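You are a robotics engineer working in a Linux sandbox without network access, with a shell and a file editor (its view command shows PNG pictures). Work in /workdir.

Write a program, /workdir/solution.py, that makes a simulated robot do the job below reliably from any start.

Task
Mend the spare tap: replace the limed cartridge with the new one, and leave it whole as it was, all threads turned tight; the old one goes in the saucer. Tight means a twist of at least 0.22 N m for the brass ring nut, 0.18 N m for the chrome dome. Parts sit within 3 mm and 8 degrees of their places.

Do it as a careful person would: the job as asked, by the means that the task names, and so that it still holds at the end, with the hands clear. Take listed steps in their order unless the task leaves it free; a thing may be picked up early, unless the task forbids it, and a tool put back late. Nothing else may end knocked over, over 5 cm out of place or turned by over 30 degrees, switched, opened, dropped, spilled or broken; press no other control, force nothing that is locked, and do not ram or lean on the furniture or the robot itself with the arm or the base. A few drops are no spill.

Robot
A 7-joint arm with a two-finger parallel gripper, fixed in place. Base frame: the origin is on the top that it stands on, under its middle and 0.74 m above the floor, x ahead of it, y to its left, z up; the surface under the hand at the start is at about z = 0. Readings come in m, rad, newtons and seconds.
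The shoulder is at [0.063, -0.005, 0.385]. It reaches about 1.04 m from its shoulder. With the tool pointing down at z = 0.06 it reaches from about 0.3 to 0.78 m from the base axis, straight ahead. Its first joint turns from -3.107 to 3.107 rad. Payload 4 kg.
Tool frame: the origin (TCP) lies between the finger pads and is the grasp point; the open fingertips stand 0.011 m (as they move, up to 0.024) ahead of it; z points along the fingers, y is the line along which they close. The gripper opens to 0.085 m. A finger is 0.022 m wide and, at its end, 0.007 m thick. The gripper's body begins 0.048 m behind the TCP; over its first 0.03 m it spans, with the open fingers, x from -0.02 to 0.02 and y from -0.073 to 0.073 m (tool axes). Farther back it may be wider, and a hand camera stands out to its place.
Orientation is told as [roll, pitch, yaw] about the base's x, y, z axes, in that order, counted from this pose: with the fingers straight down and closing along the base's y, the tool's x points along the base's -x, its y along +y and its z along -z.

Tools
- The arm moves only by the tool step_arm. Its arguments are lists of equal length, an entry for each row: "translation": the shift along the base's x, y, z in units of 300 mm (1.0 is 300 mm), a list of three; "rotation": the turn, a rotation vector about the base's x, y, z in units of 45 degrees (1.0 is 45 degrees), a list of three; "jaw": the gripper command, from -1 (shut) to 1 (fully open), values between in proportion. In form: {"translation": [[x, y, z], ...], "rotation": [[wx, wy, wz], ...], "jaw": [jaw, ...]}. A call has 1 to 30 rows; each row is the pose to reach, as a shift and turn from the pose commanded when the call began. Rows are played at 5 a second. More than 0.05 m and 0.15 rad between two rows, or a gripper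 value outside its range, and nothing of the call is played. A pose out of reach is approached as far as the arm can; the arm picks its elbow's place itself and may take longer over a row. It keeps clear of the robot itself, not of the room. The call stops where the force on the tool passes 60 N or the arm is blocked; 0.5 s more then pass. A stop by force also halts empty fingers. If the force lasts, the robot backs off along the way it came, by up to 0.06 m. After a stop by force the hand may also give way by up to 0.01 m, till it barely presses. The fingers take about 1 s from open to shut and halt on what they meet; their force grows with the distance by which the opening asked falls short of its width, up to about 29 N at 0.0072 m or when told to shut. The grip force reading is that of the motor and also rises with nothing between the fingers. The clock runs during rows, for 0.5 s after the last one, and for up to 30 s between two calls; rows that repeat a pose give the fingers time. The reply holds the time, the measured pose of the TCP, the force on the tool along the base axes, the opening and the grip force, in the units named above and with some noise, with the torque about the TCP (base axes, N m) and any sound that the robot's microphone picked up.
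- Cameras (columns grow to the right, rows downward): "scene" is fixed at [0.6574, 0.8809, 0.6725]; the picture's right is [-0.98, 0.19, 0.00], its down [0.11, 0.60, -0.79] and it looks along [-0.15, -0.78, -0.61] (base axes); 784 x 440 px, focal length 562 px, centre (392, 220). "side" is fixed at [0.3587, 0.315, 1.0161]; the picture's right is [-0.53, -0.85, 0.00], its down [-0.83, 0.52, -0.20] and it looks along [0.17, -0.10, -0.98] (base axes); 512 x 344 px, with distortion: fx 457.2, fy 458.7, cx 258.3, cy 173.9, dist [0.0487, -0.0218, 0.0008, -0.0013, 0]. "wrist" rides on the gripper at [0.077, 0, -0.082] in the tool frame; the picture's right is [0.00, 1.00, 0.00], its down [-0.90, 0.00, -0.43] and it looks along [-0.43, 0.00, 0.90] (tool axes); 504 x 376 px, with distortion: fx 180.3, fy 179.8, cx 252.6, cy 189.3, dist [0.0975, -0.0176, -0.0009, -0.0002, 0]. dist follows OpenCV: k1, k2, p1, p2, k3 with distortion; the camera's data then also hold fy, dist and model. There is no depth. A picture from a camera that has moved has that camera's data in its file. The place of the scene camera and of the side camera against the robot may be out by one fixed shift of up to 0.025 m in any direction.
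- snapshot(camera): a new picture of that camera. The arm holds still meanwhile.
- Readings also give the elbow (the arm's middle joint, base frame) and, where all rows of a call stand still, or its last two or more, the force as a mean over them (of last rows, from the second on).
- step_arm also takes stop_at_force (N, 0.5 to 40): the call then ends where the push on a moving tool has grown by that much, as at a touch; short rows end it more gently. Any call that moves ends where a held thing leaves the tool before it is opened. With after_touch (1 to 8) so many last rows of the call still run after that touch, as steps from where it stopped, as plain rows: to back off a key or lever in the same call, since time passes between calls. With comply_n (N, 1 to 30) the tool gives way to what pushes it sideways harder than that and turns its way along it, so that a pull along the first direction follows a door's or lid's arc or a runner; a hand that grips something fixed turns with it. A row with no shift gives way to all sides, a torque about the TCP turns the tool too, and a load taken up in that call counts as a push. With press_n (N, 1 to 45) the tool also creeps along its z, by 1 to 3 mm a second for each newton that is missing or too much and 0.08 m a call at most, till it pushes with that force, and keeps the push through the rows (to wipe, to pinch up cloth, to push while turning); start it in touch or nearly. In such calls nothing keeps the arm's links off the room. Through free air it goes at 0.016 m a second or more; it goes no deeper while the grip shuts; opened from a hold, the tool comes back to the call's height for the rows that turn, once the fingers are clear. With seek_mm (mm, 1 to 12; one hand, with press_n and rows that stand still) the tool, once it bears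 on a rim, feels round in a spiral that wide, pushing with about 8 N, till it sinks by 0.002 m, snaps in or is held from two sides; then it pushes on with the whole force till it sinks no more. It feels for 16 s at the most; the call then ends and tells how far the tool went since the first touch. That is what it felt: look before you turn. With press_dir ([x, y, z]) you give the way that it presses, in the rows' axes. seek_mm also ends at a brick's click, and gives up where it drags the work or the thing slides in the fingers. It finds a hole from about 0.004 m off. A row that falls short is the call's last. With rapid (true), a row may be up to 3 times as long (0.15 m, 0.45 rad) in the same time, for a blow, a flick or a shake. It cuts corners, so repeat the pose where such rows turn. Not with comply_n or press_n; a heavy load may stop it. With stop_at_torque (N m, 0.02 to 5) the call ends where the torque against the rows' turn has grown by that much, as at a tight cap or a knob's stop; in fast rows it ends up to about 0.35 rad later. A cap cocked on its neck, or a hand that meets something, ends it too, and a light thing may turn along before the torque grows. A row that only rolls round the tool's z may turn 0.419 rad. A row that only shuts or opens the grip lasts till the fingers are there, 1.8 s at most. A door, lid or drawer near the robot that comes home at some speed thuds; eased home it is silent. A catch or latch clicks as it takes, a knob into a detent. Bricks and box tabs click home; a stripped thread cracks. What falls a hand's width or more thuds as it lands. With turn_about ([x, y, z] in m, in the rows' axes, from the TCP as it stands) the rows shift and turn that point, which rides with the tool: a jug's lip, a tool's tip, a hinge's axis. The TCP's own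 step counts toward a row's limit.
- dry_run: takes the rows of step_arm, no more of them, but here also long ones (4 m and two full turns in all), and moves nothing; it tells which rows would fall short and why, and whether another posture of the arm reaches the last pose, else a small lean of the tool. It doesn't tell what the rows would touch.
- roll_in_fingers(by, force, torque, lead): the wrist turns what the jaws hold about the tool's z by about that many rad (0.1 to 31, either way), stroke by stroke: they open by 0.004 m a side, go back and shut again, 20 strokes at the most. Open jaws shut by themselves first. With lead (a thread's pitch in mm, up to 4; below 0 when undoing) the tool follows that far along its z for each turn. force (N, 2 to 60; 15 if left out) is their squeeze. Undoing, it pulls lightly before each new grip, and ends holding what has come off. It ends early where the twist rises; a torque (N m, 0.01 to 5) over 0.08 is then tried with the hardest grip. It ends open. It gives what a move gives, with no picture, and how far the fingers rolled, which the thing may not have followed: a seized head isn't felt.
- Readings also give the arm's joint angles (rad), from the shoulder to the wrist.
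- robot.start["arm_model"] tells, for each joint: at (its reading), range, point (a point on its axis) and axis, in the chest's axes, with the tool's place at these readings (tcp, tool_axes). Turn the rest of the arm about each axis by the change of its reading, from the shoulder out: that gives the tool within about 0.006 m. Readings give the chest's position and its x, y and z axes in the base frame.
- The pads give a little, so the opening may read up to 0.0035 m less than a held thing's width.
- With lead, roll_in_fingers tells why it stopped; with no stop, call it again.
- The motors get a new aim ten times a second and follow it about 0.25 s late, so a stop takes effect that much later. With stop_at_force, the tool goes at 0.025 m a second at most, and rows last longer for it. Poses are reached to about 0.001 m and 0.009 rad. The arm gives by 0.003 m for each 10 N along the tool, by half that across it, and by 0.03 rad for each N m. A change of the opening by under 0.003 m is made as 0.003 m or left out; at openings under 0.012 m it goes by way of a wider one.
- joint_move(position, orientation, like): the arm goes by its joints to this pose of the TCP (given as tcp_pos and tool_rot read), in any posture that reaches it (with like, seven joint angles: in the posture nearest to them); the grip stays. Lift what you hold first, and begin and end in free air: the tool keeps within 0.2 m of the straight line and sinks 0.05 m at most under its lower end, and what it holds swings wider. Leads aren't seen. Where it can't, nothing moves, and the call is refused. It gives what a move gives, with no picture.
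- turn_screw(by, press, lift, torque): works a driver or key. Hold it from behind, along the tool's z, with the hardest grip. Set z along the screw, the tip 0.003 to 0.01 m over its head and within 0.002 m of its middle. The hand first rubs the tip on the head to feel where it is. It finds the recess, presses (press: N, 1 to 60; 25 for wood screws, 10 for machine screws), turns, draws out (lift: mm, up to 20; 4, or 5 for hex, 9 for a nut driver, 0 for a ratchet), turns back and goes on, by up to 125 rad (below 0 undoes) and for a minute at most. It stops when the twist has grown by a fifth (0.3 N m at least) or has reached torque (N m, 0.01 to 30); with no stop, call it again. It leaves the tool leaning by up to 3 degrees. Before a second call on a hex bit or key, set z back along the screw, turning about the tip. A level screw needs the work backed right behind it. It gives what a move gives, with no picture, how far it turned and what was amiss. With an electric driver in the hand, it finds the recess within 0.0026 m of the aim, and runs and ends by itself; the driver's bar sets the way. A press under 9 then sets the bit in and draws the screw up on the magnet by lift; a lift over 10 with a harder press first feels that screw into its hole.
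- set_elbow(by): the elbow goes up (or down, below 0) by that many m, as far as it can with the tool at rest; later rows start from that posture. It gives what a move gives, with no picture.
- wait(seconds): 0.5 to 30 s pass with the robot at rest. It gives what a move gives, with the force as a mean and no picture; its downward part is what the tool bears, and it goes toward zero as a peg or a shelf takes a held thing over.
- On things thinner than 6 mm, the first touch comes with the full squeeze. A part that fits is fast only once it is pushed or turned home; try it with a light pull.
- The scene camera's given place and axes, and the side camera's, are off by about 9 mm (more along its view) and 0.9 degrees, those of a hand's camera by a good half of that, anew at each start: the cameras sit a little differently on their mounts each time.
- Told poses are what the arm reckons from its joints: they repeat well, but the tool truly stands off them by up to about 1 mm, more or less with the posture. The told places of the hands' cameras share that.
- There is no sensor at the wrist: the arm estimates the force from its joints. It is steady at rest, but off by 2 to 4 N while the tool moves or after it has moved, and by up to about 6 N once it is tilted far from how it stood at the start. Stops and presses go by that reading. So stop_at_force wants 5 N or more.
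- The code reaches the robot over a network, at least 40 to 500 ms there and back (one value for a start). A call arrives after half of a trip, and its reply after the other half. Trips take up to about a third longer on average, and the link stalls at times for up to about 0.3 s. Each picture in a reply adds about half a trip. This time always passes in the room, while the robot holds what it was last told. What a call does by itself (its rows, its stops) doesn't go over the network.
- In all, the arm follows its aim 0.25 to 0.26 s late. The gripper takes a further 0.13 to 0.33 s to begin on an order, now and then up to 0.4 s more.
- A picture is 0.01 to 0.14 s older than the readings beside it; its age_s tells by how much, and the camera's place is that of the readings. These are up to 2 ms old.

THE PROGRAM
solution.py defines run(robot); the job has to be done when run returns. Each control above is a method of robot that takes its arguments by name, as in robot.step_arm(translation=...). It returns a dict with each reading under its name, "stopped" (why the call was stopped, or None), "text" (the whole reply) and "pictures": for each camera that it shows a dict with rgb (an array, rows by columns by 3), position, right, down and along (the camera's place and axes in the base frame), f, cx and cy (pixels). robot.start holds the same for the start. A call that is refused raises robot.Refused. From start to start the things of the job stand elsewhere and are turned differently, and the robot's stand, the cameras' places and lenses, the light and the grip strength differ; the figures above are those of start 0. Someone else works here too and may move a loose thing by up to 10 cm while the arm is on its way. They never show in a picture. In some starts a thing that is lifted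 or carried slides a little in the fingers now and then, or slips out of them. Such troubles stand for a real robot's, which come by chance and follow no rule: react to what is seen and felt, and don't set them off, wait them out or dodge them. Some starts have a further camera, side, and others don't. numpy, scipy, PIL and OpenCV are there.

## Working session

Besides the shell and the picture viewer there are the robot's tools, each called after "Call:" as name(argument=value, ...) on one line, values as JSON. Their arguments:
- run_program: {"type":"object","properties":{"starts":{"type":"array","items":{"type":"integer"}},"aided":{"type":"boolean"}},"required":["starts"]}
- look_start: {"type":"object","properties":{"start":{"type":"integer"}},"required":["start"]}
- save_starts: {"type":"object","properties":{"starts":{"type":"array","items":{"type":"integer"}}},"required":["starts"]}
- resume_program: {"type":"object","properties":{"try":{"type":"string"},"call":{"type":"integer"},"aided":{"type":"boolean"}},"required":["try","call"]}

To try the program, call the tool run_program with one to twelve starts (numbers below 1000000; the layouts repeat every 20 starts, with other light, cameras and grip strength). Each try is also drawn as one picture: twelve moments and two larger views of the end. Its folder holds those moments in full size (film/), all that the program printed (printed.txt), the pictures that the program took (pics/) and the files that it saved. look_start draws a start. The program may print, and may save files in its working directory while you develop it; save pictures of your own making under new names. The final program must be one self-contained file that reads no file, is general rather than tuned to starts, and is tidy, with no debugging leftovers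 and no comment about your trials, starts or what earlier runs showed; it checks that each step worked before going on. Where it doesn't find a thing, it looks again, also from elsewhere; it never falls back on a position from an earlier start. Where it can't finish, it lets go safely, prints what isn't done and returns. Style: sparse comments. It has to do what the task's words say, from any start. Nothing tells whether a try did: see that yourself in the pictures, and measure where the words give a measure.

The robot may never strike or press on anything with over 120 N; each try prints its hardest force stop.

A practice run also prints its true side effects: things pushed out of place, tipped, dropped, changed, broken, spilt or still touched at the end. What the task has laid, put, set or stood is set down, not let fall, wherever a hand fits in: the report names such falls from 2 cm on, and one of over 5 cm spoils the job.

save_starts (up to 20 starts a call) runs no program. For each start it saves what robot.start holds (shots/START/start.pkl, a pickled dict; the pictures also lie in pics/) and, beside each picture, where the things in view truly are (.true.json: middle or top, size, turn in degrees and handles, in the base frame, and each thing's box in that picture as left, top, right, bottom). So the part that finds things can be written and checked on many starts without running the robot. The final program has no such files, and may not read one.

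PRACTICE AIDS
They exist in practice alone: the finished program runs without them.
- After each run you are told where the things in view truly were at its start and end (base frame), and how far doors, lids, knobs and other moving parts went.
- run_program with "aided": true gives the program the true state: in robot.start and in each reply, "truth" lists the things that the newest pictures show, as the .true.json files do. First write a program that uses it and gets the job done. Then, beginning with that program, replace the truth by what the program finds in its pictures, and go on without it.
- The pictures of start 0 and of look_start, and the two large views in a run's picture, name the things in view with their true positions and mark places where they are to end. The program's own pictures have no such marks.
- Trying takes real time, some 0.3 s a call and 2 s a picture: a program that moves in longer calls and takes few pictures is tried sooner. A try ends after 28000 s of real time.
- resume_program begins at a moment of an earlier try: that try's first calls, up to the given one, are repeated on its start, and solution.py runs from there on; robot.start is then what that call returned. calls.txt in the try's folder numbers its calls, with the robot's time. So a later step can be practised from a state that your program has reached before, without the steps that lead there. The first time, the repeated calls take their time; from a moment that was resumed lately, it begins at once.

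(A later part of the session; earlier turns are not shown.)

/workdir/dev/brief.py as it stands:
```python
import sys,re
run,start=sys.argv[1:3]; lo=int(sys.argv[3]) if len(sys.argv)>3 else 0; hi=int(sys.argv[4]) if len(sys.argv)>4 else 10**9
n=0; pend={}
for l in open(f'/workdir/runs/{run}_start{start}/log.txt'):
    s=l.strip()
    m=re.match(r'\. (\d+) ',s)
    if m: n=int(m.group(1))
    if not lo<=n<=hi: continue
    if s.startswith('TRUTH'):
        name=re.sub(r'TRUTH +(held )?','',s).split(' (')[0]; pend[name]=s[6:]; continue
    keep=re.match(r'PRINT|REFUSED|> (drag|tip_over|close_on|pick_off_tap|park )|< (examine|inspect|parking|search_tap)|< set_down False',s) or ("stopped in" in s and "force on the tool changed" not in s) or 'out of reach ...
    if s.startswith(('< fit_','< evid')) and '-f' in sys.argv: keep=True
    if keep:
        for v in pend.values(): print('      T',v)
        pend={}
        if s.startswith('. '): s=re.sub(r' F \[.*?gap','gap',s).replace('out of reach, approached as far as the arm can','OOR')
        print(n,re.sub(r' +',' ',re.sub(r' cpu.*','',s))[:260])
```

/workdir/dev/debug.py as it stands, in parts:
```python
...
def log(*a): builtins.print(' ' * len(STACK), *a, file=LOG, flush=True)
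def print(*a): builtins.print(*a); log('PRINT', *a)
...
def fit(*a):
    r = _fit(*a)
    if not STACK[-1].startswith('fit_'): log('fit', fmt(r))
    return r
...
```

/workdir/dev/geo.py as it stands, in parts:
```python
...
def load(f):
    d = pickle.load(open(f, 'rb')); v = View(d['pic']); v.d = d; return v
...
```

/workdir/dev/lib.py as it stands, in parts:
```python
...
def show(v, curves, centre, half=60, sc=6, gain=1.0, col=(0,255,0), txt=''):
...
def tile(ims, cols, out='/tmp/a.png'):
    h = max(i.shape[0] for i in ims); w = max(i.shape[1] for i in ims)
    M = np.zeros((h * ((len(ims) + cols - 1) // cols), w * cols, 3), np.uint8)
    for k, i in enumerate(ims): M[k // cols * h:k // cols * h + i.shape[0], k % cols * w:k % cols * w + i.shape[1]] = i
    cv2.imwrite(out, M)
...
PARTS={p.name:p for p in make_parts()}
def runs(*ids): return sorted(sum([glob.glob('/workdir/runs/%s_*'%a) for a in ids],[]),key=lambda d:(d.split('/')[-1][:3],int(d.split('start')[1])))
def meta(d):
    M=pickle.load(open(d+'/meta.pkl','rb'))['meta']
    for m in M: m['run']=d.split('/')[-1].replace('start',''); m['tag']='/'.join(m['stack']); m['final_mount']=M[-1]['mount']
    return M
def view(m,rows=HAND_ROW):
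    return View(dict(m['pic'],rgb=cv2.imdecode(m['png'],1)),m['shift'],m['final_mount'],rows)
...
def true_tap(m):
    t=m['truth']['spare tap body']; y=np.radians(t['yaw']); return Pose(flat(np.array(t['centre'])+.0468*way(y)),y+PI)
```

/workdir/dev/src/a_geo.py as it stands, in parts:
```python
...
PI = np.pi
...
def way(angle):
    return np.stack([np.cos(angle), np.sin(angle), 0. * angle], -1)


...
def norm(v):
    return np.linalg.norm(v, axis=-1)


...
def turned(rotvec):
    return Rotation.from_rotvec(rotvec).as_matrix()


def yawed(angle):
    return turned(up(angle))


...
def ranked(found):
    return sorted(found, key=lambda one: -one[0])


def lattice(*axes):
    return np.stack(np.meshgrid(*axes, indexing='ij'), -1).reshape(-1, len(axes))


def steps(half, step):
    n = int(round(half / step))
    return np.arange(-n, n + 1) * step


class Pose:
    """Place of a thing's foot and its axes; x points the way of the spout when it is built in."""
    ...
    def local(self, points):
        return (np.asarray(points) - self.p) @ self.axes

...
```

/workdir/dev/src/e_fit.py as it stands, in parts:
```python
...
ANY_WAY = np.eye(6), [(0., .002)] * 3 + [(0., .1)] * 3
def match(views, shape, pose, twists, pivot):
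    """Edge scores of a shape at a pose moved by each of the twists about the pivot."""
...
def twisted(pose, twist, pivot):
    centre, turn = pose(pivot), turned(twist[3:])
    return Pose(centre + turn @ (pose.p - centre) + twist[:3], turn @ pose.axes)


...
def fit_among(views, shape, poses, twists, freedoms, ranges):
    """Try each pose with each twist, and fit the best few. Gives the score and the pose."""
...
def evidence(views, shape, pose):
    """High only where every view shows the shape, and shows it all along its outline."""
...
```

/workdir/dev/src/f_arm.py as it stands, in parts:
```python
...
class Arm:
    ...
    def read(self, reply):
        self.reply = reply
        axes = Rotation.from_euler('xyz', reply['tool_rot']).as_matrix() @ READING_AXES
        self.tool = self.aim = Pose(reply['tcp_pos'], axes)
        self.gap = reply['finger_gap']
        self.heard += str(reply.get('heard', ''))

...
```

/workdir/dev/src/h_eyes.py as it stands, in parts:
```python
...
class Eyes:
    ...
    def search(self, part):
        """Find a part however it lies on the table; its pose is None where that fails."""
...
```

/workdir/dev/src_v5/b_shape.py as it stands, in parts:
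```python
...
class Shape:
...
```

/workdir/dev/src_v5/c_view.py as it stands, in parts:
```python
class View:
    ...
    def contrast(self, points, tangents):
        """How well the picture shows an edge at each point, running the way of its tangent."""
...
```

Call:
run_program(starts=[80,81,82,83,84,85,86,87,88,92,93,94], aided=true)

```text
start 80: the program ran to its end; ended at 4035 s after 1235 calls; force stops 0; side effects: none; picture: runs/036_start80/film.png
truly, at the start (base frame, m): spare tap body middle [0.511, 0.239, 0.067], turned -106.0 degrees; new cartridge middle [0.401, 0.024, 0.033], turned -150.0 degrees; chrome dome middle [0.498, 0.194, 0.137], turned -106.0 degrees; chrome lever middle [0.508, 0.229, 0.173], turned -106.0 degrees; scrap top [0.772, 0.332, 0.005], turned -108.0 degrees; spare tap leaflet middle [0.585, -0.141, 0.133], turned -146.0 degrees
truly, at the end (base frame, m): spare tap body middle [0.511, 0.239, 0.067], turned -106.0 degrees; new cartridge middle [0.51, 0.503, 0.033], turned -76.0 degrees; brass ring nut middle [0.379, 0.373, 0.01], turned -52.0 degrees; chrome dome middle [0.633, 0.141, 0.019], turned 116.0 degrees; chrome lever middle [0.322, 0.229, 0.016], turned 42.0 degrees; limed cartridge middle [0.772, 0.33, 0.038], turned -156.0 degrees; scrap top [0.772, 0.332, 0.005], turned -108.0 degrees; saucer middle [0.772, 0.332, 0.011], turned -108.0 degrees
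lev z0.016 r248 t0 156s; lev z0.016 r290 t0 278s; lev z0.016 r178 t0 246s; dom z0.153 r13 t31 156s; nut z0.138 r1 t0 150s; nut z0.138 r1 t0 153s; old z0.156 r16 t42 683s; old z0.157 r15 t40 fetch: the old cartridge was not found
1030s; new z0.154 r16 t53 409s; t 4034.4 calls 1235 pics 186

start 81: the program ran to its end; ended at 2436 s after 770 calls; force stops 0; side effects: none; picture: runs/036_start81/film.png
truly, at the start (base frame, m): spare tap body middle [0.468, -0.118, 0.067], turned 149.0 degrees; new cartridge middle [0.21, -0.195, 0.033], turned 170.0 degrees; chrome dome middle [0.428, -0.094, 0.137], turned 149.0 degrees; chrome lever middle [0.459, -0.113, 0.173], turned 149.0 degrees; scrap top [0.738, -0.199, 0.005], turned 170.0 degrees
truly, at the end (base frame, m): spare tap body middle [0.468, -0.118, 0.067], turned 149.0 degrees; new cartridge middle [0.556, 0.126, 0.033], turned -80.0 degrees; brass ring nut middle [0.428, -0.094, 0.134], turned 149.0 degrees; chrome dome middle [0.209, -0.263, 0.019], turned -49.0 degrees; chrome lever middle [0.61, 0.005, 0.016], turned -179.0 degrees; limed cartridge middle [0.427, -0.093, 0.139], turned 149.0 degrees; scrap top [0.703, -0.204, 0.005], turned 160.0 degrees; spare tap leaflet middle [0.258, -0.409, 0.133], turned -177.0 degrees
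lev z0.016 r155 t0 268s; lev z0.016 r220 t90 418s; lev z0.167 r40 t23 147s; dom z0.152 r13 t33 fetch: the move was stopped (left the tool)
fetch: there is no free place for the dome
fetch: the move was stopped (left the tool)
fetch: the dome was not found
t 2436.2 calls 770 pics 134

start 82: the program ran to its end; ended at 1789 s after 555 calls; force stops 0; side effects: none; picture: runs/036_start82/film.png
truly, at the start (base frame, m): spare tap body middle [0.61, 0.098, 0.067], turned -137.0 degrees; new cartridge middle [0.432, 0.038, 0.033], turned -129.0 degrees; chrome dome middle [0.576, 0.066, 0.137], turned -137.0 degrees; chrome lever middle [0.602, 0.091, 0.173], turned -137.0 degrees; scrap top [0.809, 0.334, 0.005], turned -114.0 degrees
truly, at the end (base frame, m): spare tap body middle [0.61, 0.098, 0.067], turned -137.0 degrees; new cartridge middle [0.432, 0.038, 0.033], turned -129.0 degrees; brass ring nut middle [0.576, 0.066, 0.134], turned -137.0 degrees; chrome dome middle [0.576, 0.066, 0.137], turned -137.0 degrees; chrome lever middle [0.645, 0.178, 0.048], turned 69.0 degrees; limed cartridge middle [0.575, 0.065, 0.139], turned -137.0 degrees; scrap top [0.809, 0.334, 0.005], turned -114.0 degrees; saucer middle [0.809, 0.334, 0.011], turned -114.0 degrees; spare tap leaflet middle [0.634, -0.165, 0.133], turned -134.0 degrees
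lev z0.060 r60 t176 fetch: the lever was not found
fetch: the lever was not found
fetch: the lever was not found
fetch: the fingers met something over the lever
t 1789.2 calls 555 pics 139

start 83: the program ran to its end; ended at 4367 s after 1487 calls; force stops 0; side effects: none; picture: runs/036_start83/film.png
truly, at the start (base frame, m): spare tap body middle [0.554, 0.108, 0.067], turned -104.0 degrees; new cartridge middle [0.358, -0.034, 0.033], turned -140.0 degrees; chrome dome middle [0.543, 0.063, 0.137], turned -104.0 degrees; chrome lever middle [0.551, 0.098, 0.173], turned -104.0 degrees; scrap top [0.737, 0.27, 0.005], turned -133.0 degrees; spare tap leaflet middle [0.561, -0.225, 0.133], turned -136.0 degrees
truly, at the end (base frame, m): spare tap body middle [0.554, 0.108, 0.067], turned -104.0 degrees; new cartridge middle [0.411, -0.08, 0.033], turned -133.0 degrees; brass ring nut middle [0.425, 0.245, 0.01], turned 12.0 degrees; chrome dome middle [0.394, 0.123, 0.019], turned -2.0 degrees; chrome lever middle [0.575, 0.304, 0.016], turned -9.0 degrees; limed cartridge middle [0.739, 0.273, 0.038], turned 112.0 degrees; scrap top [0.738, 0.271, 0.005], turned -134.0 degrees; spare tap leaflet middle [0.561, -0.225, 0.133], turned -136.0 degrees
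lev z0.016 r212 t0 128s; lev z0.016 r173 t0 132s; toss: the move was stopped (left the tool)
lev z0.012 r279 t176 fetch: the move was stopped (left the tool)
392s; dom z0.140 r2 t0 131s; nut z0.145 r3 t18 124s; nut z0.145 r3 t19 127s; old z0.154 r16 t47 347s; old z0.154 r15 t55 fetch: the move was stopped (left the tool)
fetch: the move was stopped (left the tool)
944s; new z0.155 r17 t53 700s; new z0.152 r17 t59 489s; END
t 4366.9 calls 1487 pics 224

start 84: the program ran to its end; ended at 2410 s after 722 calls; force stops 0; side effects: none; picture: runs/036_start84/film.png
truly, at the start (base frame, m): spare tap body middle [0.526, 0.313, 0.067], turned -101.0 degrees; new cartridge middle [0.356, 0.178, 0.033], turned -155.0 degrees; chrome dome middle [0.517, 0.267, 0.137], turned -101.0 degrees; chrome lever middle [0.524, 0.303, 0.173], turned -101.0 degrees; scrap top [0.719, 0.452, 0.005], turned -136.0 degrees
truly, at the end (base frame, m): spare tap body middle [0.526, 0.313, 0.067], turned -101.0 degrees; new cartridge middle [0.356, 0.178, 0.033], turned -155.0 degrees; brass ring nut middle [0.517, 0.267, 0.134], turned -101.0 degrees; chrome dome middle [0.517, 0.267, 0.137], turned -101.0 degrees; chrome lever middle [0.599, 0.289, 0.044], turned 158.0 degrees; limed cartridge middle [0.517, 0.266, 0.139], turned -101.0 degrees; scrap top [0.719, 0.452, 0.005], turned -136.0 degrees; spare tap leaflet middle [0.635, 0.051, 0.133], turned -132.0 degrees
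lev z0.016 r178 t90 434s; lev z0.044 r84 t58 fetch: the lever was not found
fetch: the lever was not found
fetch: the lever was not found
fetch: the lever was not found
t 2409.4 calls 722 pics 184

start 85: the program ran to its end; ended at 1849 s after 630 calls; force stops 0; side effects: none; picture: runs/036_start85/film.png
truly, at the start (base frame, m): spare tap body middle [0.05, 0.497, 0.067], turned -113.0 degrees; new cartridge middle [0.131, 0.251, 0.033], turned -73.0 degrees; chrome dome middle [0.032, 0.454, 0.137], turned -113.0 degrees; chrome lever middle [0.046, 0.488, 0.173], turned -113.0 degrees; scrap top [0.139, 0.793, 0.005], turned -55.0 degrees
truly, at the end (base frame, m): spare tap body middle [0.05, 0.497, 0.067], turned -113.0 degrees; new cartridge middle [0.131, 0.251, 0.033], turned -73.0 degrees; brass ring nut middle [0.032, 0.454, 0.134], turned -113.0 degrees; chrome dome middle [0.032, 0.454, 0.137], turned -113.0 degrees; chrome lever middle [0.059, 0.517, 0.14], turned -113.0 degrees; limed cartridge middle [0.031, 0.453, 0.139], turned -113.0 degrees; scrap top [0.139, 0.793, 0.005], turned -55.0 degrees; spare tap leaflet middle [0.334, 0.27, 0.133], turned -93.0 degrees
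lev z0.016 r208 t90 328s; lev z0.140 r69 t35 fetch: the lever was not found
fetch: the lever was not found
fetch: the lever was not found
fetch: the lever was not found
t 1849.0 calls 606 pics 147

start 86: the program ran to its end; ended at 3998 s after 1241 calls; force stops 0; side effects: none; picture: runs/036_start86/film.png
truly, at the start (base frame, m): spare tap body middle [0.539, 0.192, 0.067], turned -124.0 degrees; new cartridge middle [0.365, 0.114, 0.033], turned -148.0 degrees; chrome dome middle [0.513, 0.153, 0.137], turned -124.0 degrees; chrome lever middle [0.533, 0.183, 0.173], turned -124.0 degrees; scrap top [0.693, 0.41, 0.005], turned -141.0 degrees
truly, at the end (base frame, m): spare tap body middle [0.539, 0.192, 0.067], turned -124.0 degrees; new cartridge middle [0.411, 0.019, 0.033], turned -102.0 degrees; brass ring nut middle [0.363, 0.372, 0.01], turned 5.0 degrees; chrome dome middle [0.524, 0.384, 0.019], turned -15.0 degrees; chrome lever middle [0.418, 0.28, 0.016], turned -143.0 degrees; limed cartridge middle [0.693, 0.41, 0.038], turned -147.0 degrees; scrap top [0.694, 0.41, 0.005], turned -141.0 degrees; spare tap leaflet middle [0.618, -0.041, 0.133], turned -134.0 degrees; saucer middle [0.694, 0.41, 0.011], turned -141.0 degrees
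lev z0.016 r183 t0 322s; lev z0.030 r283 t150 fetch: the lever was not found
1246s; lev z0.164 r39 t26 160s; dom z0.152 r13 t32 147s; nut z0.138 r0 t0 142s; nut z0.138 r1 t0 146s; old z0.156 r14 t45 368s; old z0.139 r2 t0 140s; new z0.158 r13 t34 233s; new z0.158 r5 t13 133s; END
t 3996.9 calls 1241 pics 190

start 87: the program ran to its end; ended at 2064 s after 634 calls; force stops 0; side effects: none; picture: runs/036_start87/film.png
truly, at the start (base frame, m): spare tap body middle [0.494, 0.279, 0.067], turned -122.0 degrees; new cartridge middle [0.389, 0.064, 0.033], turned -137.0 degrees; chrome dome middle [0.47, 0.239, 0.137], turned -122.0 degrees; chrome lever middle [0.489, 0.27, 0.173], turned -122.0 degrees; scrap top [0.774, 0.368, 0.005], turned -159.0 degrees; spare tap leaflet middle [0.569, -0.067, 0.133], turned -129.0 degrees
truly, at the end (base frame, m): spare tap body middle [0.494, 0.279, 0.067], turned -122.0 degrees; new cartridge middle [0.315, 0.095, 0.033], turned -131.0 degrees; brass ring nut middle [0.47, 0.239, 0.134], turned -122.0 degrees; chrome dome middle [0.47, 0.239, 0.137], turned -122.0 degrees; chrome lever middle [0.507, 0.295, 0.14], turned -120.0 degrees; limed cartridge middle [0.469, 0.238, 0.139], turned -122.0 degrees; scrap top [0.774, 0.368, 0.005], turned -159.0 degrees; spare tap leaflet middle [0.569, -0.067, 0.133], turned -129.0 degrees
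lev z0.140 r67 t36 fetch: the lever was not found
fetch: the lever was not found
fetch: the lever was not found
fetch: the lever was not found
t 2064.0 calls 634 pics 159

start 88: the program ran to its end; ended at 2078 s after 644 calls; force stops 0; side effects: none; picture: runs/036_start88/film.png
truly, at the start (base frame, m): spare tap body middle [0.536, 0.298, 0.067], turned -171.0 degrees; new cartridge middle [0.432, 0.084, 0.033], turned -134.0 degrees; chrome dome middle [0.49, 0.291, 0.137], turned -171.0 degrees; chrome lever middle [0.526, 0.296, 0.173], turned -171.0 degrees; scrap top [0.818, 0.402, 0.005], turned -160.0 degrees; spare tap leaflet middle [0.713, 0.024, 0.133], turned -126.0 degrees
truly, at the end (base frame, m): spare tap body middle [0.536, 0.298, 0.067], turned -171.0 degrees; new cartridge middle [0.432, 0.084, 0.033], turned -134.0 degrees; chrome dome middle [0.49, 0.291, 0.137], turned -171.0 degrees; chrome lever middle [0.542, 0.265, 0.088], turned 104.0 degrees; limed cartridge middle [0.489, 0.291, 0.139], turned -171.0 degrees; scrap top [0.818, 0.402, 0.005], turned -160.0 degrees; spare tap leaflet middle [0.713, 0.024, 0.133], turned -126.0 degrees
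lev z0.088 r58 t83 fetch: the lever was not found
fetch: the lever was not found
fetch: the lever was not found
fetch: the lever was not found
t 2077.9 calls 644 pics 170

start 92: the program ran to its end; ended at 3566 s after 1317 calls; force stops 0; side effects: none; picture: runs/036_start92/film.png
truly, at the start (base frame, m): spare tap body middle [0.622, 0.269, 0.067], turned 158.0 degrees; new cartridge middle [0.455, 0.068, 0.033], turned -134.0 degrees; chrome dome middle [0.579, 0.287, 0.137], turned 158.0 degrees; chrome lever middle [0.612, 0.273, 0.173], turned 158.0 degrees; scrap top [0.776, 0.401, 0.005], turned -140.0 degrees
truly, at the end (base frame, m): spare tap body middle [0.622, 0.269, 0.067], turned 158.0 degrees; new cartridge middle [0.449, 0.166, 0.033], turned -164.0 degrees; brass ring nut middle [0.421, 0.35, 0.01], turned -68.0 degrees; chrome dome middle [0.568, 0.117, 0.019], turned 14.0 degrees; chrome lever middle [0.449, 0.493, 0.016], turned -28.0 degrees; limed cartridge middle [0.777, 0.404, 0.038], turned 120.0 degrees; scrap top [0.776, 0.401, 0.005], turned -140.0 degrees; spare tap leaflet middle [0.752, -0.035, 0.133], turned -133.0 degrees
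lev z0.016 r266 t0 336s; lev z0.012 r272 t176 441s; lev z0.012 r270 t176 429s; dom z0.140 r1 t0 132s; nut z0.145 r4 t20 124s; nut z0.145 r3 t20 124s; old z0.158 r13 t29 223s; old z0.154 r4 t10 133s; new z0.158 r13 t35 459s; new z0.155 r15 t47 478s; END
t 3565.4 calls 1317 pics 177

start 93: the program ran to its end; ended at 2106 s after 666 calls; force stops 0; side effects: none; picture: runs/036_start93/film.png
truly, at the start (base frame, m): spare tap body middle [0.583, 0.227, 0.067], turned -126.0 degrees; new cartridge middle [0.41, 0.093, 0.033], turned -128.0 degrees; chrome dome middle [0.556, 0.189, 0.137], turned -126.0 degrees; chrome lever middle [0.577, 0.219, 0.173], turned -126.0 degrees; scrap top [0.776, 0.39, 0.005], turned -129.0 degrees; spare tap leaflet middle [0.736, 0.06, 0.133], turned -132.0 degrees
truly, at the end (base frame, m): spare tap body middle [0.578, 0.224, 0.067], turned -128.0 degrees; new cartridge middle [0.41, 0.093, 0.033], turned -128.0 degrees; brass ring nut middle [0.549, 0.188, 0.134], turned -128.0 degrees; chrome dome middle [0.549, 0.188, 0.137], turned -128.0 degrees; chrome lever middle [0.628, 0.132, 0.012], turned 51.0 degrees; limed cartridge middle [0.548, 0.187, 0.139], turned -128.0 degrees; scrap top [0.776, 0.39, 0.005], turned -129.0 degrees; spare tap leaflet middle [0.737, 0.059, 0.133], turned -132.0 degrees
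lev z0.146 r26 t79 fetch: the lever was not found
fetch: there is no free place for the lever
1189s; lev z0.012 r104 t176 fetch: the fingers met something over the lever
fetch: the fingers met something over the lever
fetch: the fingers met something over the lever
fetch: the fingers met something over the lever
t 2106.2 calls 666 pics 95

start 94: the program ran to its end; ended at 3544 s after 1325 calls; force stops 0; side effects: none; picture: runs/036_start94/film.png
truly, at the start (base frame, m): spare tap body middle [0.566, 0.317, 0.067], turned -151.0 degrees; new cartridge middle [0.406, 0.143, 0.033], turned -154.0 degrees; chrome dome middle [0.525, 0.294, 0.137], turned -151.0 degrees; chrome lever middle [0.557, 0.311, 0.173], turned -151.0 degrees; scrap top [0.737, 0.523, 0.005], turned -160.0 degrees; spare tap leaflet middle [0.658, 0.031, 0.133], turned -141.0 degrees
truly, at the end (base frame, m): spare tap body middle [0.566, 0.317, 0.067], turned -151.0 degrees; new cartridge middle [0.396, 0.163, 0.033], turned -75.0 degrees; brass ring nut middle [0.334, 0.273, 0.01], turned -103.0 degrees; chrome dome middle [0.37, 0.398, 0.019], turned 132.0 degrees; chrome lever middle [0.456, 0.495, 0.016], turned -75.0 degrees; limed cartridge middle [0.738, 0.522, 0.038], turned -52.0 degrees; scrap top [0.737, 0.523, 0.005], turned -160.0 degrees; spare tap leaflet middle [0.658, 0.029, 0.133], turned -141.0 degrees
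lev z0.061 r102 t90 396s; lev z0.012 r182 t176 613s; lev z0.012 r194 t176 442s; dom z0.152 r13 t32 125s; nut z0.138 r1 t0 128s; nut z0.145 r4 t20 135s; old z0.159 r8 t15 137s; old z0.155 r17 t52 353s; new z0.139 r2 t0 fetch: the move was stopped (left the tool)
95s; new z0.152 r18 t61 468s; END
t 3543.8 calls 1325 pics 180
```

```bash
cd /workdir; cat > dev/t5set.py <<'E'
exec(open('/workdir/dev/lib.py').read())
S=[]
for d in runs('036'):
    M=meta(d); groups=[]
    for m in M:
        if m['tag'].endswith(('search_tap lever','examine')) and 'lever' in m['tag']:
            if groups and groups[-1][-1]['n']==m['n']-1 and groups[-1][-1]['tag']==m['tag'] and len(groups[-1])<3: groups[-1].append(m)
            else: groups.append([m])
    for g in groups:
        if 'search_tap' in g[0]['tag']: S.append(g)
pickle.dump(S,open('/tmp/tapsets.pkl','wb'))
seen=[]; ims=[]
for i,g in enumerate(S):
    t=g[0]['truth']['chrome lever']; tap=true_tap(g[0]); c=np.array(t['centre']); l=tap.local(c)
    new=not any(r==g[0]['run'] and norm(c-cc)<.004 for r,cc in seen); seen.append((g[0]['run'],c))
    if new and c[2]>.035:
        print(i,g[0]['run'],g[0]['n'],len(g),(l*1000).round(),t['tilt'])
        if c[2]<.16: ims+=[show(view(m,376),[],c,half=90,sc=1,gain=1.3,txt='%d %s'%(i,g[0]['run'])) for m in g]
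print(len(S)); tile(ims,9)
E
python3 dev/t5set.py
```

```text
5 036_81 68 3 [ 39.  -1. 167.] 23
6 036_82 21 3 [44. 41. 60.] 176
7 036_82 46 3 [127.  35.  48.] 128
16 036_84 46 3 [ 37. -76.  44.] 58
21 036_85 40 3 [ 69.  -0. 140.] 35
28 036_86 96 3 [ 39.  -1. 164.] 26
29 036_87 21 3 [ 67.  -3. 140.] 36
33 036_88 21 3 [ 48. -34.  88.] 83
40 036_93 21 3 [ 26.   1. 146.] 79
42 036_93 38 3 [-47.  83. 191.] 66
44 036_94 21 3 [ 96. -37.  61.] 90
47
```

View /tmp/a.png

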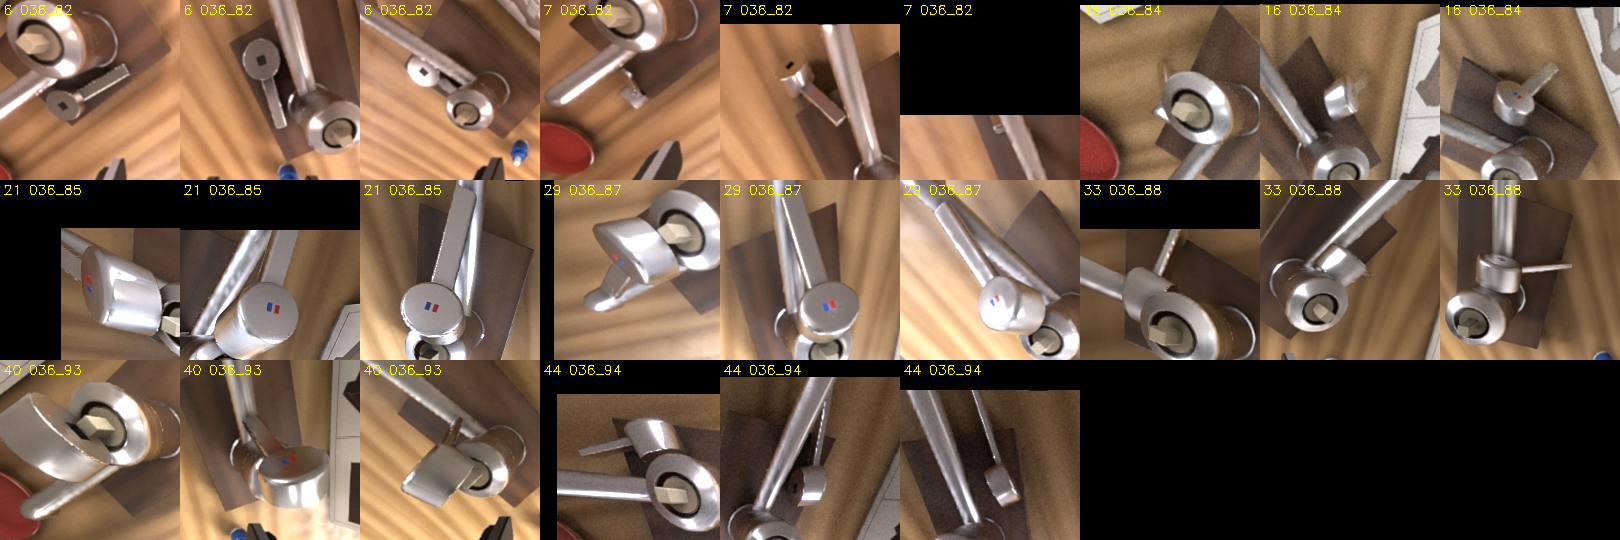

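```bash
cd /workdir; cat > dev/t5.py <<'E'
exec(open('/workdir/dev/lib.py').read())
import time,copy
from multiprocessing import Pool
S=pickle.load(open('/tmp/tapsets.pkl','rb'))
part=PARTS['lever']; shape=part.shape; core=Shape(shape.solids[0])
BLUR=float(sys.argv[1]); STEP=float(sys.argv[2])
def blurred(v):
    v.contrast(np.zeros((1,1,3)),np.ones((1,1,3)))
    b=copy.copy(v); b.tensor=cv2.GaussianBlur(v.tensor,(0,0),BLUR); return b
def thin(shape,k):
    s=copy.copy(shape); o=shape.outline
    s.outline=lambda eye:[a[::k] for a in o(eye)]
    return s
def loose(views,tap):
    soft=[blurred(v) for v in views]
    cells=tap(lattice(np.arange(-1,4)*.045,steps(.045,.045)*1.,np.arange(4)*.045+.04))
    cells=tap(lattice(np.arange(-1,4)*.045,steps(.09,.045),np.arange(4)*.045+.04))
    tilts=[np.eye(3)]+[turned(t*way(a)) for t,n in ((.4,6),(.8,11),(1.2,14),(1.57,16)) for a in np.arange(n)*2*PI/n if t<1.5 or a<3.1]
    twists=lattice(*[steps(.021,STEP)]*3,*[[0.]]*3)
    rough=[]; c2=thin(core,2)
    for c in cells:
        if c[2]>.1 and abs(tap.local(c)[1])>.05: continue
        for a in tilts:
            pose=Pose(c-a@core.middle,a); sc=match(soft,c2,pose,twists,c); rough.append((sc.max(),twisted(pose,twists[sc.argmax()],core.middle)))
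    heads=[]
    for _,pose in ranked(rough):
        if len(heads)<30 and sum(norm(pose(core.middle)-h(core.middle))<.008 for h in heads)<2: heads.append(pose)
    out=[]
    for i,pose in enumerate(heads):
        _,pose=fit(soft,c2,pose,np.eye(6),[(0,.003)]*3+[(0,.2)]*3,core.middle)
        cands=[]
        for flip in (0,PI):
            a=pose.axes@turned([0,flip,0])
            for yaw in np.arange(36)*PI/18:
                b=a@yawed(yaw); cands.append(Pose(pose(core.middle)-b@shape.middle*.0125/shape.middle[2],b))
        tw=lattice([0.],[0.],[0.],*[steps(.08,.08)]*3)
        s,q=fit_among(soft,shape,cands,tw,*ANY_WAY)
        s,q=fit(views,shape,q,*ANY_WAY,shape.middle)
        out.append((round(float(evidence(views,shape,q)),2),round(s,2),i,q))
    return out
def work(i):
    g=S[i]; views=[view(m) for m in g]; tap=true_tap(g[0]); t=g[0]['truth']['chrome lever']; c=np.array(t['centre']); t0=time.time()
    out=sorted(loose(views,tap),key=lambda o:-o[0])
    ok=lambda q: norm(q([.0365,0,.016])-c)<.014
    T=[o[:3] for o in out if ok(o[3])][:1]; F=[(*o[:3],(tap.local(o[3](core.middle))*1000).round().tolist()) for o in out if not ok(o[3])][:2]
    return i,g[0]['run'],(tap.local(c)*1000).round(),'T',T,'F',F,round(time.time()-t0)
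if __name__=='__main__':
    for r in Pool(2).imap(work,[int(x) for x in sys.argv[3:]]): print(*r,flush=True)
E
OMP_NUM_THREADS=1 timeout 570 python3 dev/t5.py 4 .007 5 6 7 16 21 29 33 40 44 0
```

```text
5 036_81 [ 39.  -1. 167.] T [] F [(0.79, 0.82, 5, [-2.0, -10.0, 49.0]), (0.76, 0.81, 3, [-1.0, -10.0, 46.0])] 67
6 036_82 [44. 41. 60.] T [(1.51, 1.3, 0)] F [(1.49, 1.11, 18, [60.0, -0.0, 66.0]), (1.27, 1.1, 16, [60.0, -2.0, 65.0])] 65
7 036_82 [127.  35.  48.] T [] F [(0.85, 0.89, 23, [60.0, -2.0, 67.0]), (0.82, 0.88, 29, [91.0, -9.0, 40.0])] 65
16 036_84 [ 37. -76.  44.] T [(0.58, 0.86, 22)] F [(0.79, 0.82, 0, [1.0, 0.0, 134.0]), (0.78, 0.77, 4, [1.0, -2.0, 18.0])] 63
21 036_85 [ 69.  -0. 140.] T [(1.2, 0.97, 18)] F [(0.82, 0.83, 4, [-1.0, 4.0, 142.0]), (0.8, 0.83, 5, [-1.0, 4.0, 142.0])] 65
29 036_87 [ 67.  -3. 140.] T [(1.55, 1.07, 10)] F [(0.73, 0.69, 29, [65.0, -5.0, 104.0]), (0.72, 0.68, 18, [66.0, -5.0, 103.0])] 64
33 036_88 [ 48. -34.  88.] T [] F [(0.78, 0.8, 11, [0.0, 3.0, 137.0]), (0.77, 0.8, 1, [0.0, 4.0, 137.0])] 64
40 036_93 [ 26.   1. 146.] T [] F [(0.88, 0.85, 8, [84.0, -9.0, 33.0]), (0.75, 0.79, 9, [63.0, 2.0, 105.0])] 61
44 036_94 [ 96. -37.  61.] T [(1.88, 1.28, 14)] F [(1.02, 1.02, 7, [3.0, -6.0, 137.0]), (0.97, 1.03, 26, [39.0, 1.0, 100.0])] 63
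0 036_80 [-40. 245.  16.] T [] F [(0.79, 0.82, 1, [0.0, 0.0, 136.0]), (0.78, 0.84, 19, [-0.0, 1.0, 138.0])] 63
```

```bash
cd /workdir; python3 - <<'E'
import glob,re,collections
n=0; ev=[]
for d in sorted(glob.glob('runs/0*')):
    try: L=open(d+'/log.txt').read().split('\n')
    except: continue
    n+=1; held=None; st=[]
    for i,l in enumerate(L):
        m=re.match(r' *> close_on \( (.*?) G\(\S+ \S+ (\S+)',l)
        if m: held=(m[1],float(m[2]))
        if 'left the tool' in l and l.strip().startswith('.') and held:
            z=re.search(r't [\d.]+ \[(.*?)\]',l)[1]
            if not ev or ev[-1][0]!=d or i-ev[-1][-1]>8: ev.append((d,held,z,i))
print(n,len(ev),collections.Counter(e[1][0] for e in ev), len({e[0] for e in ev}))
for e in ev:
    if e[1][0]=='lever': print(e[0][5:],e[1],e[2])
E
```

```text
134 40 Counter({'lever': 16, 'nut': 9, 'old cartridge': 8, 'dome': 6, 'new cartridge': 1}) 20
030_start12 ('lever', 0.024) 0.4275, 0.3782, 0.2361
030_start12 ('lever', 0.0284) 0.3902, 0.1974, 0.2352
030_start21 ('lever', 0.0282) 0.7312, 0.0675, 0.2213
030_start3 ('lever', 0.024) 0.3821, 0.2023, 0.2353
030_start3 ('lever', 0.024) 0.4229, 0.243, 0.2358
030_start36 ('lever', 0.024) 0.4363, 0.3245, 0.232
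030_start36 ('lever', 0.0282) 0.2682, 0.2598, 0.2355
030_start45 ('lever', 0.0284) 0.2643, 0.5901, 0.2009
032_start72 ('lever', 0.024) 0.4284, 0.3763, 0.1811
032_start72 ('lever', 0.024) 0.4199, 0.3735, 0.1644
032_start72 ('lever', 0.0284) 0.4359, 0.4163, 0.3306
032_start72 ('lever', 0.0284) 0.4545, 0.4003, 0.33
033_start63 ('lever', 0.0284) 0.426, 0.1976, 0.1624
033_start63 ('lever', 0.0284) 0.5534, 0.358, 0.1091
036_start83 ('lever', 0.024) 0.7115, 0.1434, 0.1374
036_start83 ('lever', 0.0284) 0.5977, 0.3831, 0.2315
```

```bash
cd /workdir; python3 - <<'E'
import glob,re,collections,numpy as np
ev=[]; lifts=collections.Counter()
for d in sorted(glob.glob('runs/0*')):
    try: L=open(d+'/log.txt').read().split('\n')
    except: continue
    held=None; tap=None; rows=[]; mine=[]; ls=[]
    for i,l in enumerate(L):
        m=re.match(r' *> close_on \( (.*?) G\((\S+) (\S+) (\S+)',l)
        if m: held=(m[1],float(m[4])); p0=np.array([float(m[2]),float(m[3])]); t0=None
        m=re.match(r' *< find_tap P\((\S+) (\S+)',l)
        if m: tap=np.array([float(m[1]),float(m[2])])
        m=re.search(r' t ([\d.]+) \[(.*?)\]',l)
        if m: t=float(m[1]); p=np.array(eval(m[2]))
        if '> lift' in l and held: t0=t; ls.append((held[0],held[1]>.1))
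        if 'left the tool' in l and l.strip().startswith('.') and held and t0:
            if not mine or i-mine[-1][-1]>8: mine.append((d[5:],held[0][:3],'TAP' if held[1]>.1 else 'tab','dt%.0f'%(t-t0),'moved%.2f'%np.linalg.norm(p[:2]-p0),'z%.2f'%p[2],'tap%.2f'%np.linalg.norm(p[:2]-tap),i))
    ev+=mine
    if mine: lifts.update(ls)
print(lifts)
for a,b in zip(ev[::2],ev[1::2]+[('',)]): print(*a[:-1],' | ',*b[:-1])
E
```

```text
Counter({('lever', False): 124, ('nut', False): 37, ('old cartridge', False): 37, ('dome', True): 36, ('new cartridge', False): 27, ('nut', True): 25, ('dome', False): 24, ('lever', True): 22, ('old cartridge', True): 20, ('new cartridge', True): 5})
030_start12 lev tab dt4 moved0.00 z0.24 tap0.18  |  030_start12 lev tab dt8 moved0.00 z0.24 tap0.21
030_start21 lev tab dt4 moved0.00 z0.22 tap0.34  |  030_start3 lev tab dt5 moved0.00 z0.24 tap0.21
030_start3 lev tab dt5 moved0.00 z0.24 tap0.22  |  030_start36 lev tab dt4 moved0.00 z0.23 tap0.27
030_start36 lev tab dt8 moved0.44 z0.24 tap0.33  |  030_start45 lev tab dt4 moved0.00 z0.20 tap0.27
032_start72 old TAP dt13 moved0.22 z0.23 tap0.22  |  032_start72 lev tab dt4 moved0.00 z0.18 tap0.18
032_start72 lev tab dt4 moved0.00 z0.16 tap0.18  |  032_start72 lev tab dt8 moved0.06 z0.33 tap0.19
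032_start72 lev tab dt7 moved0.07 z0.33 tap0.17  |  032_start73 nut tab dt4 moved0.00 z0.16 tap0.27
032_start78 dom TAP dt8 moved0.00 z0.23 tap0.00  |  033_start63 lev tab dt4 moved0.00 z0.16 tap0.18
033_start63 lev tab dt17 moved0.22 z0.11 tap0.30  |  033_start65 nut tab dt4 moved0.00 z0.15 tap0.18
033_start70 nut TAP dt5 moved0.00 z0.18 tap0.00  |  033_start70 old tab dt4 moved0.00 z0.19 tap0.32
033_start70 old tab dt4 moved0.00 z0.21 tap0.24  |  033_start70 nut tab dt6 moved0.05 z0.23 tap0.17
033_start72 nut tab dt31 moved0.40 z0.33 tap0.20  |  033_start76 old tab dt4 moved0.00 z0.22 tap0.24
033_start76 old tab dt4 moved0.00 z0.22 tap0.26  |  033_start76 old tab dt4 moved0.00 z0.24 tap0.39
033_start76 nut tab dt6 moved0.00 z0.16 tap0.02  |  033_start78 nut tab dt21 moved0.43 z0.06 tap0.24
033_start78 nut tab dt18 moved0.56 z0.09 tap0.40  |  034_start82 dom TAP dt5 moved0.00 z0.19 tap0.00
034_start83 dom tab dt4 moved0.00 z0.19 tap0.26  |  034_start83 dom TAP dt10 moved0.17 z0.24 tap0.17
034_start89 nut tab dt4 moved0.00 z0.16 tap0.20  |  036_start81 dom TAP dt7 moved0.00 z0.20 tap0.01
036_start81 dom tab dt5 moved0.00 z0.24 tap0.39  |  036_start83 lev tab dt4 moved0.00 z0.14 tap0.19
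036_start83 lev tab dt4 moved0.00 z0.23 tap0.33  |  036_start83 old tab dt12 moved0.23 z0.24 tap0.35
036_start83 old tab dt11 moved0.19 z0.23 tap0.30  |  036_start94 new TAP dt6 moved0.00 z0.21 tap0.00
```

```bash
cd /workdir; python3 dev/brief.py 036 81 440 800 | grep -v "< examine ()" | cut -c1-190 | head -64
```

```text
453 < search_tap P(0.4303 -0.0955 0.1373 y-25.3 t33)
453 > pick_off_tap ( dome P(0.4303 -0.0955 0.1373 y-25.3 t33))
453 > close_on ( dome G(0.4393 -0.1001 0.1652 h-0.47 l0.00 o0.085 b0.00) 0.0380)
      T held chrome dome ([0.416, -0.089, 0.152], -31.0, 32)
461 . 461 step_arm {'stop_at_force': 9} t 1384.8 [0.4393, -0.0996, 0.205]gap 0.0431 q7 -0.393 el -0.04 stopped in row 17: the held thing left the tool; the commanded pose is now the measured
461 PRINT fetch: the move was stopped (left the tool)
468 > close_on ( dome G(0.4267 -0.0940 0.1450 h-0.34 l0.00 o0.078 b0.00) 0.0380)
      T held chrome dome ([0.407, -0.086, 0.206], 178.0, 139)
477 > park ()
477 < parking ([0.4067 0.096 0. ] 0.2722)
      T held chrome dome ([0.385, 0.091, 0.027], -146.0, 137)
482 < set_down False
      T held chrome dome ([0.385, 0.09, 0.208], -143.0, 137)
485 < parking ([ 0.5567 -0.284 0. ] -0.5221)
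      T held chrome dome ([0.537, -0.272, 0.028], 174.0, 133)
491 < set_down False
      T held chrome dome ([0.536, -0.271, 0.209], 175.0, 133)
494 < parking ([ 0.5667 -0.344 0. ] -0.5992)
      T held chrome dome ([0.547, -0.33, 0.029], 176.0, 125)
501 < set_down False
      T held chrome dome ([0.546, -0.33, 0.211], 176.0, 125)
504 < parking ([0.4667 0.066 0. ] -0.2381)
      T held chrome dome ([0.443, 0.072, 0.028], -162.0, 122)
510 < set_down False
      T held chrome dome ([0.443, 0.073, 0.212], -162.0, 122)
513 PRINT fetch: there is no free place for the dome
      T held chrome dome ([0.442, 0.063, 0.307], -139.0, 122)
516 > park ()
516 < parking ([ 0.6167 -0.304 0. ] -0.5021)
      T held chrome dome ([0.596, -0.293, 0.029], -164.0, 111)
521 < set_down False
      T held chrome dome ([0.596, -0.293, 0.216], -164.0, 112)
524 < parking ([ 0.6467 -0.084 0. ] -0.9430)
      T held chrome dome ([0.631, -0.062, 0.029], 178.0, 107)
530 < set_down False
      T held chrome dome ([0.63, -0.062, 0.218], 177.0, 107)
533 < parking ([ 0.6067 -0.244 0. ] -0.4219)
      T  chrome dome ([0.584, -0.231, 0.027], -114.0, 90)
553 < inspect False
566 < examine (dome)
566 > close_on ( dome G(0.5871 -0.2325 0.0265 h5.87 l0.00 o0.073 b0.00) 0.2350)
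      T held chrome dome ([0.584, -0.231, 0.236], -114.0, 90)
575 > park ( 0.0000 (G(-0.0109 0.0000 0.0284 h-3.14 l-0.45 o0.073 b0.00)))
575 < parking ([0.4067 0.096 0. ] 2.6722)
      T held chrome dome ([0.411, 0.094, 0.027], 63.0, 90)
595 < examine (dome)
595 > close_on ( dome G(0.4165 0.0900 0.0284 h-0.46 l-0.45 o0.073 b0.00) 0.2350)
      T held chrome dome ([0.412, 0.092, 0.225], 32.0, 105)
606 > park ( 1.5708)
606 < parking ([ 0.8167 -0.054 0. ] -0.4716)
      T  chrome dome ([0.821, -0.056, 0.019], 131.0, 0)
635 < examine (dome)
635 < inspect False
635 > close_on ( dome G(0.8135 -0.0548 0.0282 h-0.13 l0.55 o0.073 b0.00) 0.2350)
      T held chrome dome ([0.734, -0.215, 0.024], 124.0, 0)
643 . 643 step_arm t 1907.2 [0.8134, -0.0545, 0.2351]gap 0.016 q7 -0.079 el 0.01 heard: thud // stopped in row 6: the held thing left the tool; the commanded pose is now the measured one
643 PRINT fetch: the move was stopped (left the tool)
693 < examine (dome)
693 > drag ( G(0.7327 -0.2128 0.0690 h-0.91 l0.55 o0.000 b0.00) G(0.6733 -0.2043 0.0690 h-0.91 l0.55 o0.000 b0.00))
      T  chrome dome ([0.612, -0.212, 0.06], 136.0, 24)
      T  scrap ([0.703, -0.204, 0.005], 160.0, None)
      T  saucer ([0.703, -0.204, 0.011], 160.0, 0)
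      T  chrome dome ([0.209, -0.263, 0.019], -49.0, 0)
748 < examine (new cartridge)
```

```bash
cd /workdir; grep -c "> drag" runs/0*/log.txt | grep -v ":0" | tr '\n' ' '; echo; python3 dev/brief.py 036 93 60 800 | grep -v "< examine ()" | cut -c1-170 | sed -n '1,70p'
```

```text
runs/033_start63/log.txt:3 runs/033_start65/log.txt:1 runs/033_start70/log.txt:1 runs/033_start72/log.txt:1 runs/033_start76/log.txt:1 runs/033_start77/log.txt:3 runs/033_start79/log.txt:1 runs/034_start82/log.txt:2 runs/034_start87/log.txt:2 runs/036_start81/log.txt:1 runs/036_start82/log.txt:2 runs/036_start87/log.txt:1 runs/036_start92/log.txt:1 runs/036_start93/log.txt:4 runs/036_start94/log.txt:3 
60 > close_on ( lever G(0.5559 0.1890 0.1810 h0.95 l0.00 o0.067 b0.00) 0.0380)
      T held chrome lever ([0.57, 0.211, 0.146], -131.0, 79)
      T  brass ring nut ([0.556, 0.189, 0.134], -126.0, 0)
      T  limed cartridge ([0.555, 0.188, 0.139], -126.0, 0)
120 PRINT fetch: the lever was not found
138 < search_tap P(0.5556 0.1892 0.1570 y54.2 t0)
138 > pick_off_tap ( lever P(0.5556 0.1892 0.1570 y54.2 t0))
138 > close_on ( lever G(0.5556 0.1892 0.1844 h0.95 l0.00 o0.085 b0.00) 0.0380)
      T held chrome lever ([0.571, 0.211, 0.196], -126.0, 79)
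148 > park ()
148 < parking ([0.4156 0.2692 0. ] 0.6520)
      T held chrome lever ([0.436, 0.286, 0.054], -143.0, 79)
153 < set_down False
      T held chrome lever ([0.436, 0.285, 0.196], -141.0, 79)
155 < parking ([0.4556 0.3292 0. ] 0.6977)
      T held chrome lever ([0.476, 0.346, 0.054], -139.0, 79)
159 < set_down False
      T held chrome lever ([0.476, 0.346, 0.196], -139.0, 79)
161 < parking ([0.3756 0.2192 0. ] 0.6114)
      T held chrome lever ([0.398, 0.235, 0.054], -144.0, 78)
166 < set_down False
      T held chrome lever ([0.398, 0.234, 0.196], -146.0, 78)
168 < parking ([0.4956 0.3792 0. ] 0.7196)
      T held chrome lever ([0.516, 0.397, 0.054], -140.0, 78)
172 < set_down False
      T held chrome lever ([0.516, 0.396, 0.196], -139.0, 78)
174 PRINT fetch: there is no free place for the lever
      T held chrome lever ([0.504, 0.386, 0.291], -139.0, 78)
177 > park ()
177 < parking ([0.3956 0.3292 0. ] 0.7802)
      T held chrome lever ([0.414, 0.348, 0.054], -135.0, 78)
182 < set_down False
      T held chrome lever ([0.414, 0.348, 0.196], -135.0, 78)
184 < parking ([0.3556 0.2792 0. ] 0.7619)
      T held chrome lever ([0.374, 0.297, 0.054], -136.0, 78)
188 < set_down False
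      T held chrome lever ([0.375, 0.297, 0.197], -136.0, 77)
190 < parking ([0.4356 0.3892 0. ] 0.8071)
      T held chrome lever ([0.454, 0.408, 0.054], -134.0, 77)
194 < set_down False
      T held chrome lever ([0.454, 0.408, 0.197], -134.0, 77)
196 < parking ([0.3156 0.2292 0. ] 0.7367)
      T held chrome lever ([0.336, 0.247, 0.054], -139.0, 77)
202 < set_down False
      T held chrome lever ([0.335, 0.248, 0.292], -138.0, 76)
207 > park ()
207 < parking ([0.3356 0.3392 0. ] 0.8937)
      T held chrome lever ([0.353, 0.36, 0.054], -129.0, 76)
212 < set_down False
      T held chrome lever ([0.352, 0.36, 0.197], -129.0, 77)
214 < parking ([0.3756 0.3892 0. ] 0.8940)
      T held chrome lever ([0.393, 0.411, 0.054], -128.0, 76)
218 < set_down False
      T held chrome lever ([0.392, 0.411, 0.197], -128.0, 76)
220 < parking ([0.4656 0.4492 0. ] 0.8400)
      T held chrome lever ([0.484, 0.47, 0.054], -132.0, 76)
225 < set_down False
      T held chrome lever ([0.484, 0.469, 0.197], -131.0, 76)
227 < parking ([0.2956 0.2892 0. ] 0.8933)
      T held chrome lever ([0.313, 0.311, 0.054], -129.0, 75)
231 < set_down False
      T held chrome lever ([0.314, 0.31, 0.293], -129.0, 74)
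236 > park ()
236 < parking ([0.4056 0.4492 0. ] 0.9191)
      T held chrome lever ([0.424, 0.472, 0.053], -129.0, 75)
242 < set_down False
      T held chrome lever ([0.423, 0.471, 0.198], -127.0, 75)
244 < parking ([0.3156 0.3992 0. ] 1.0065)
      T held chrome lever ([0.331, 0.424, 0.052], -122.0, 73)
249 < set_down False
```

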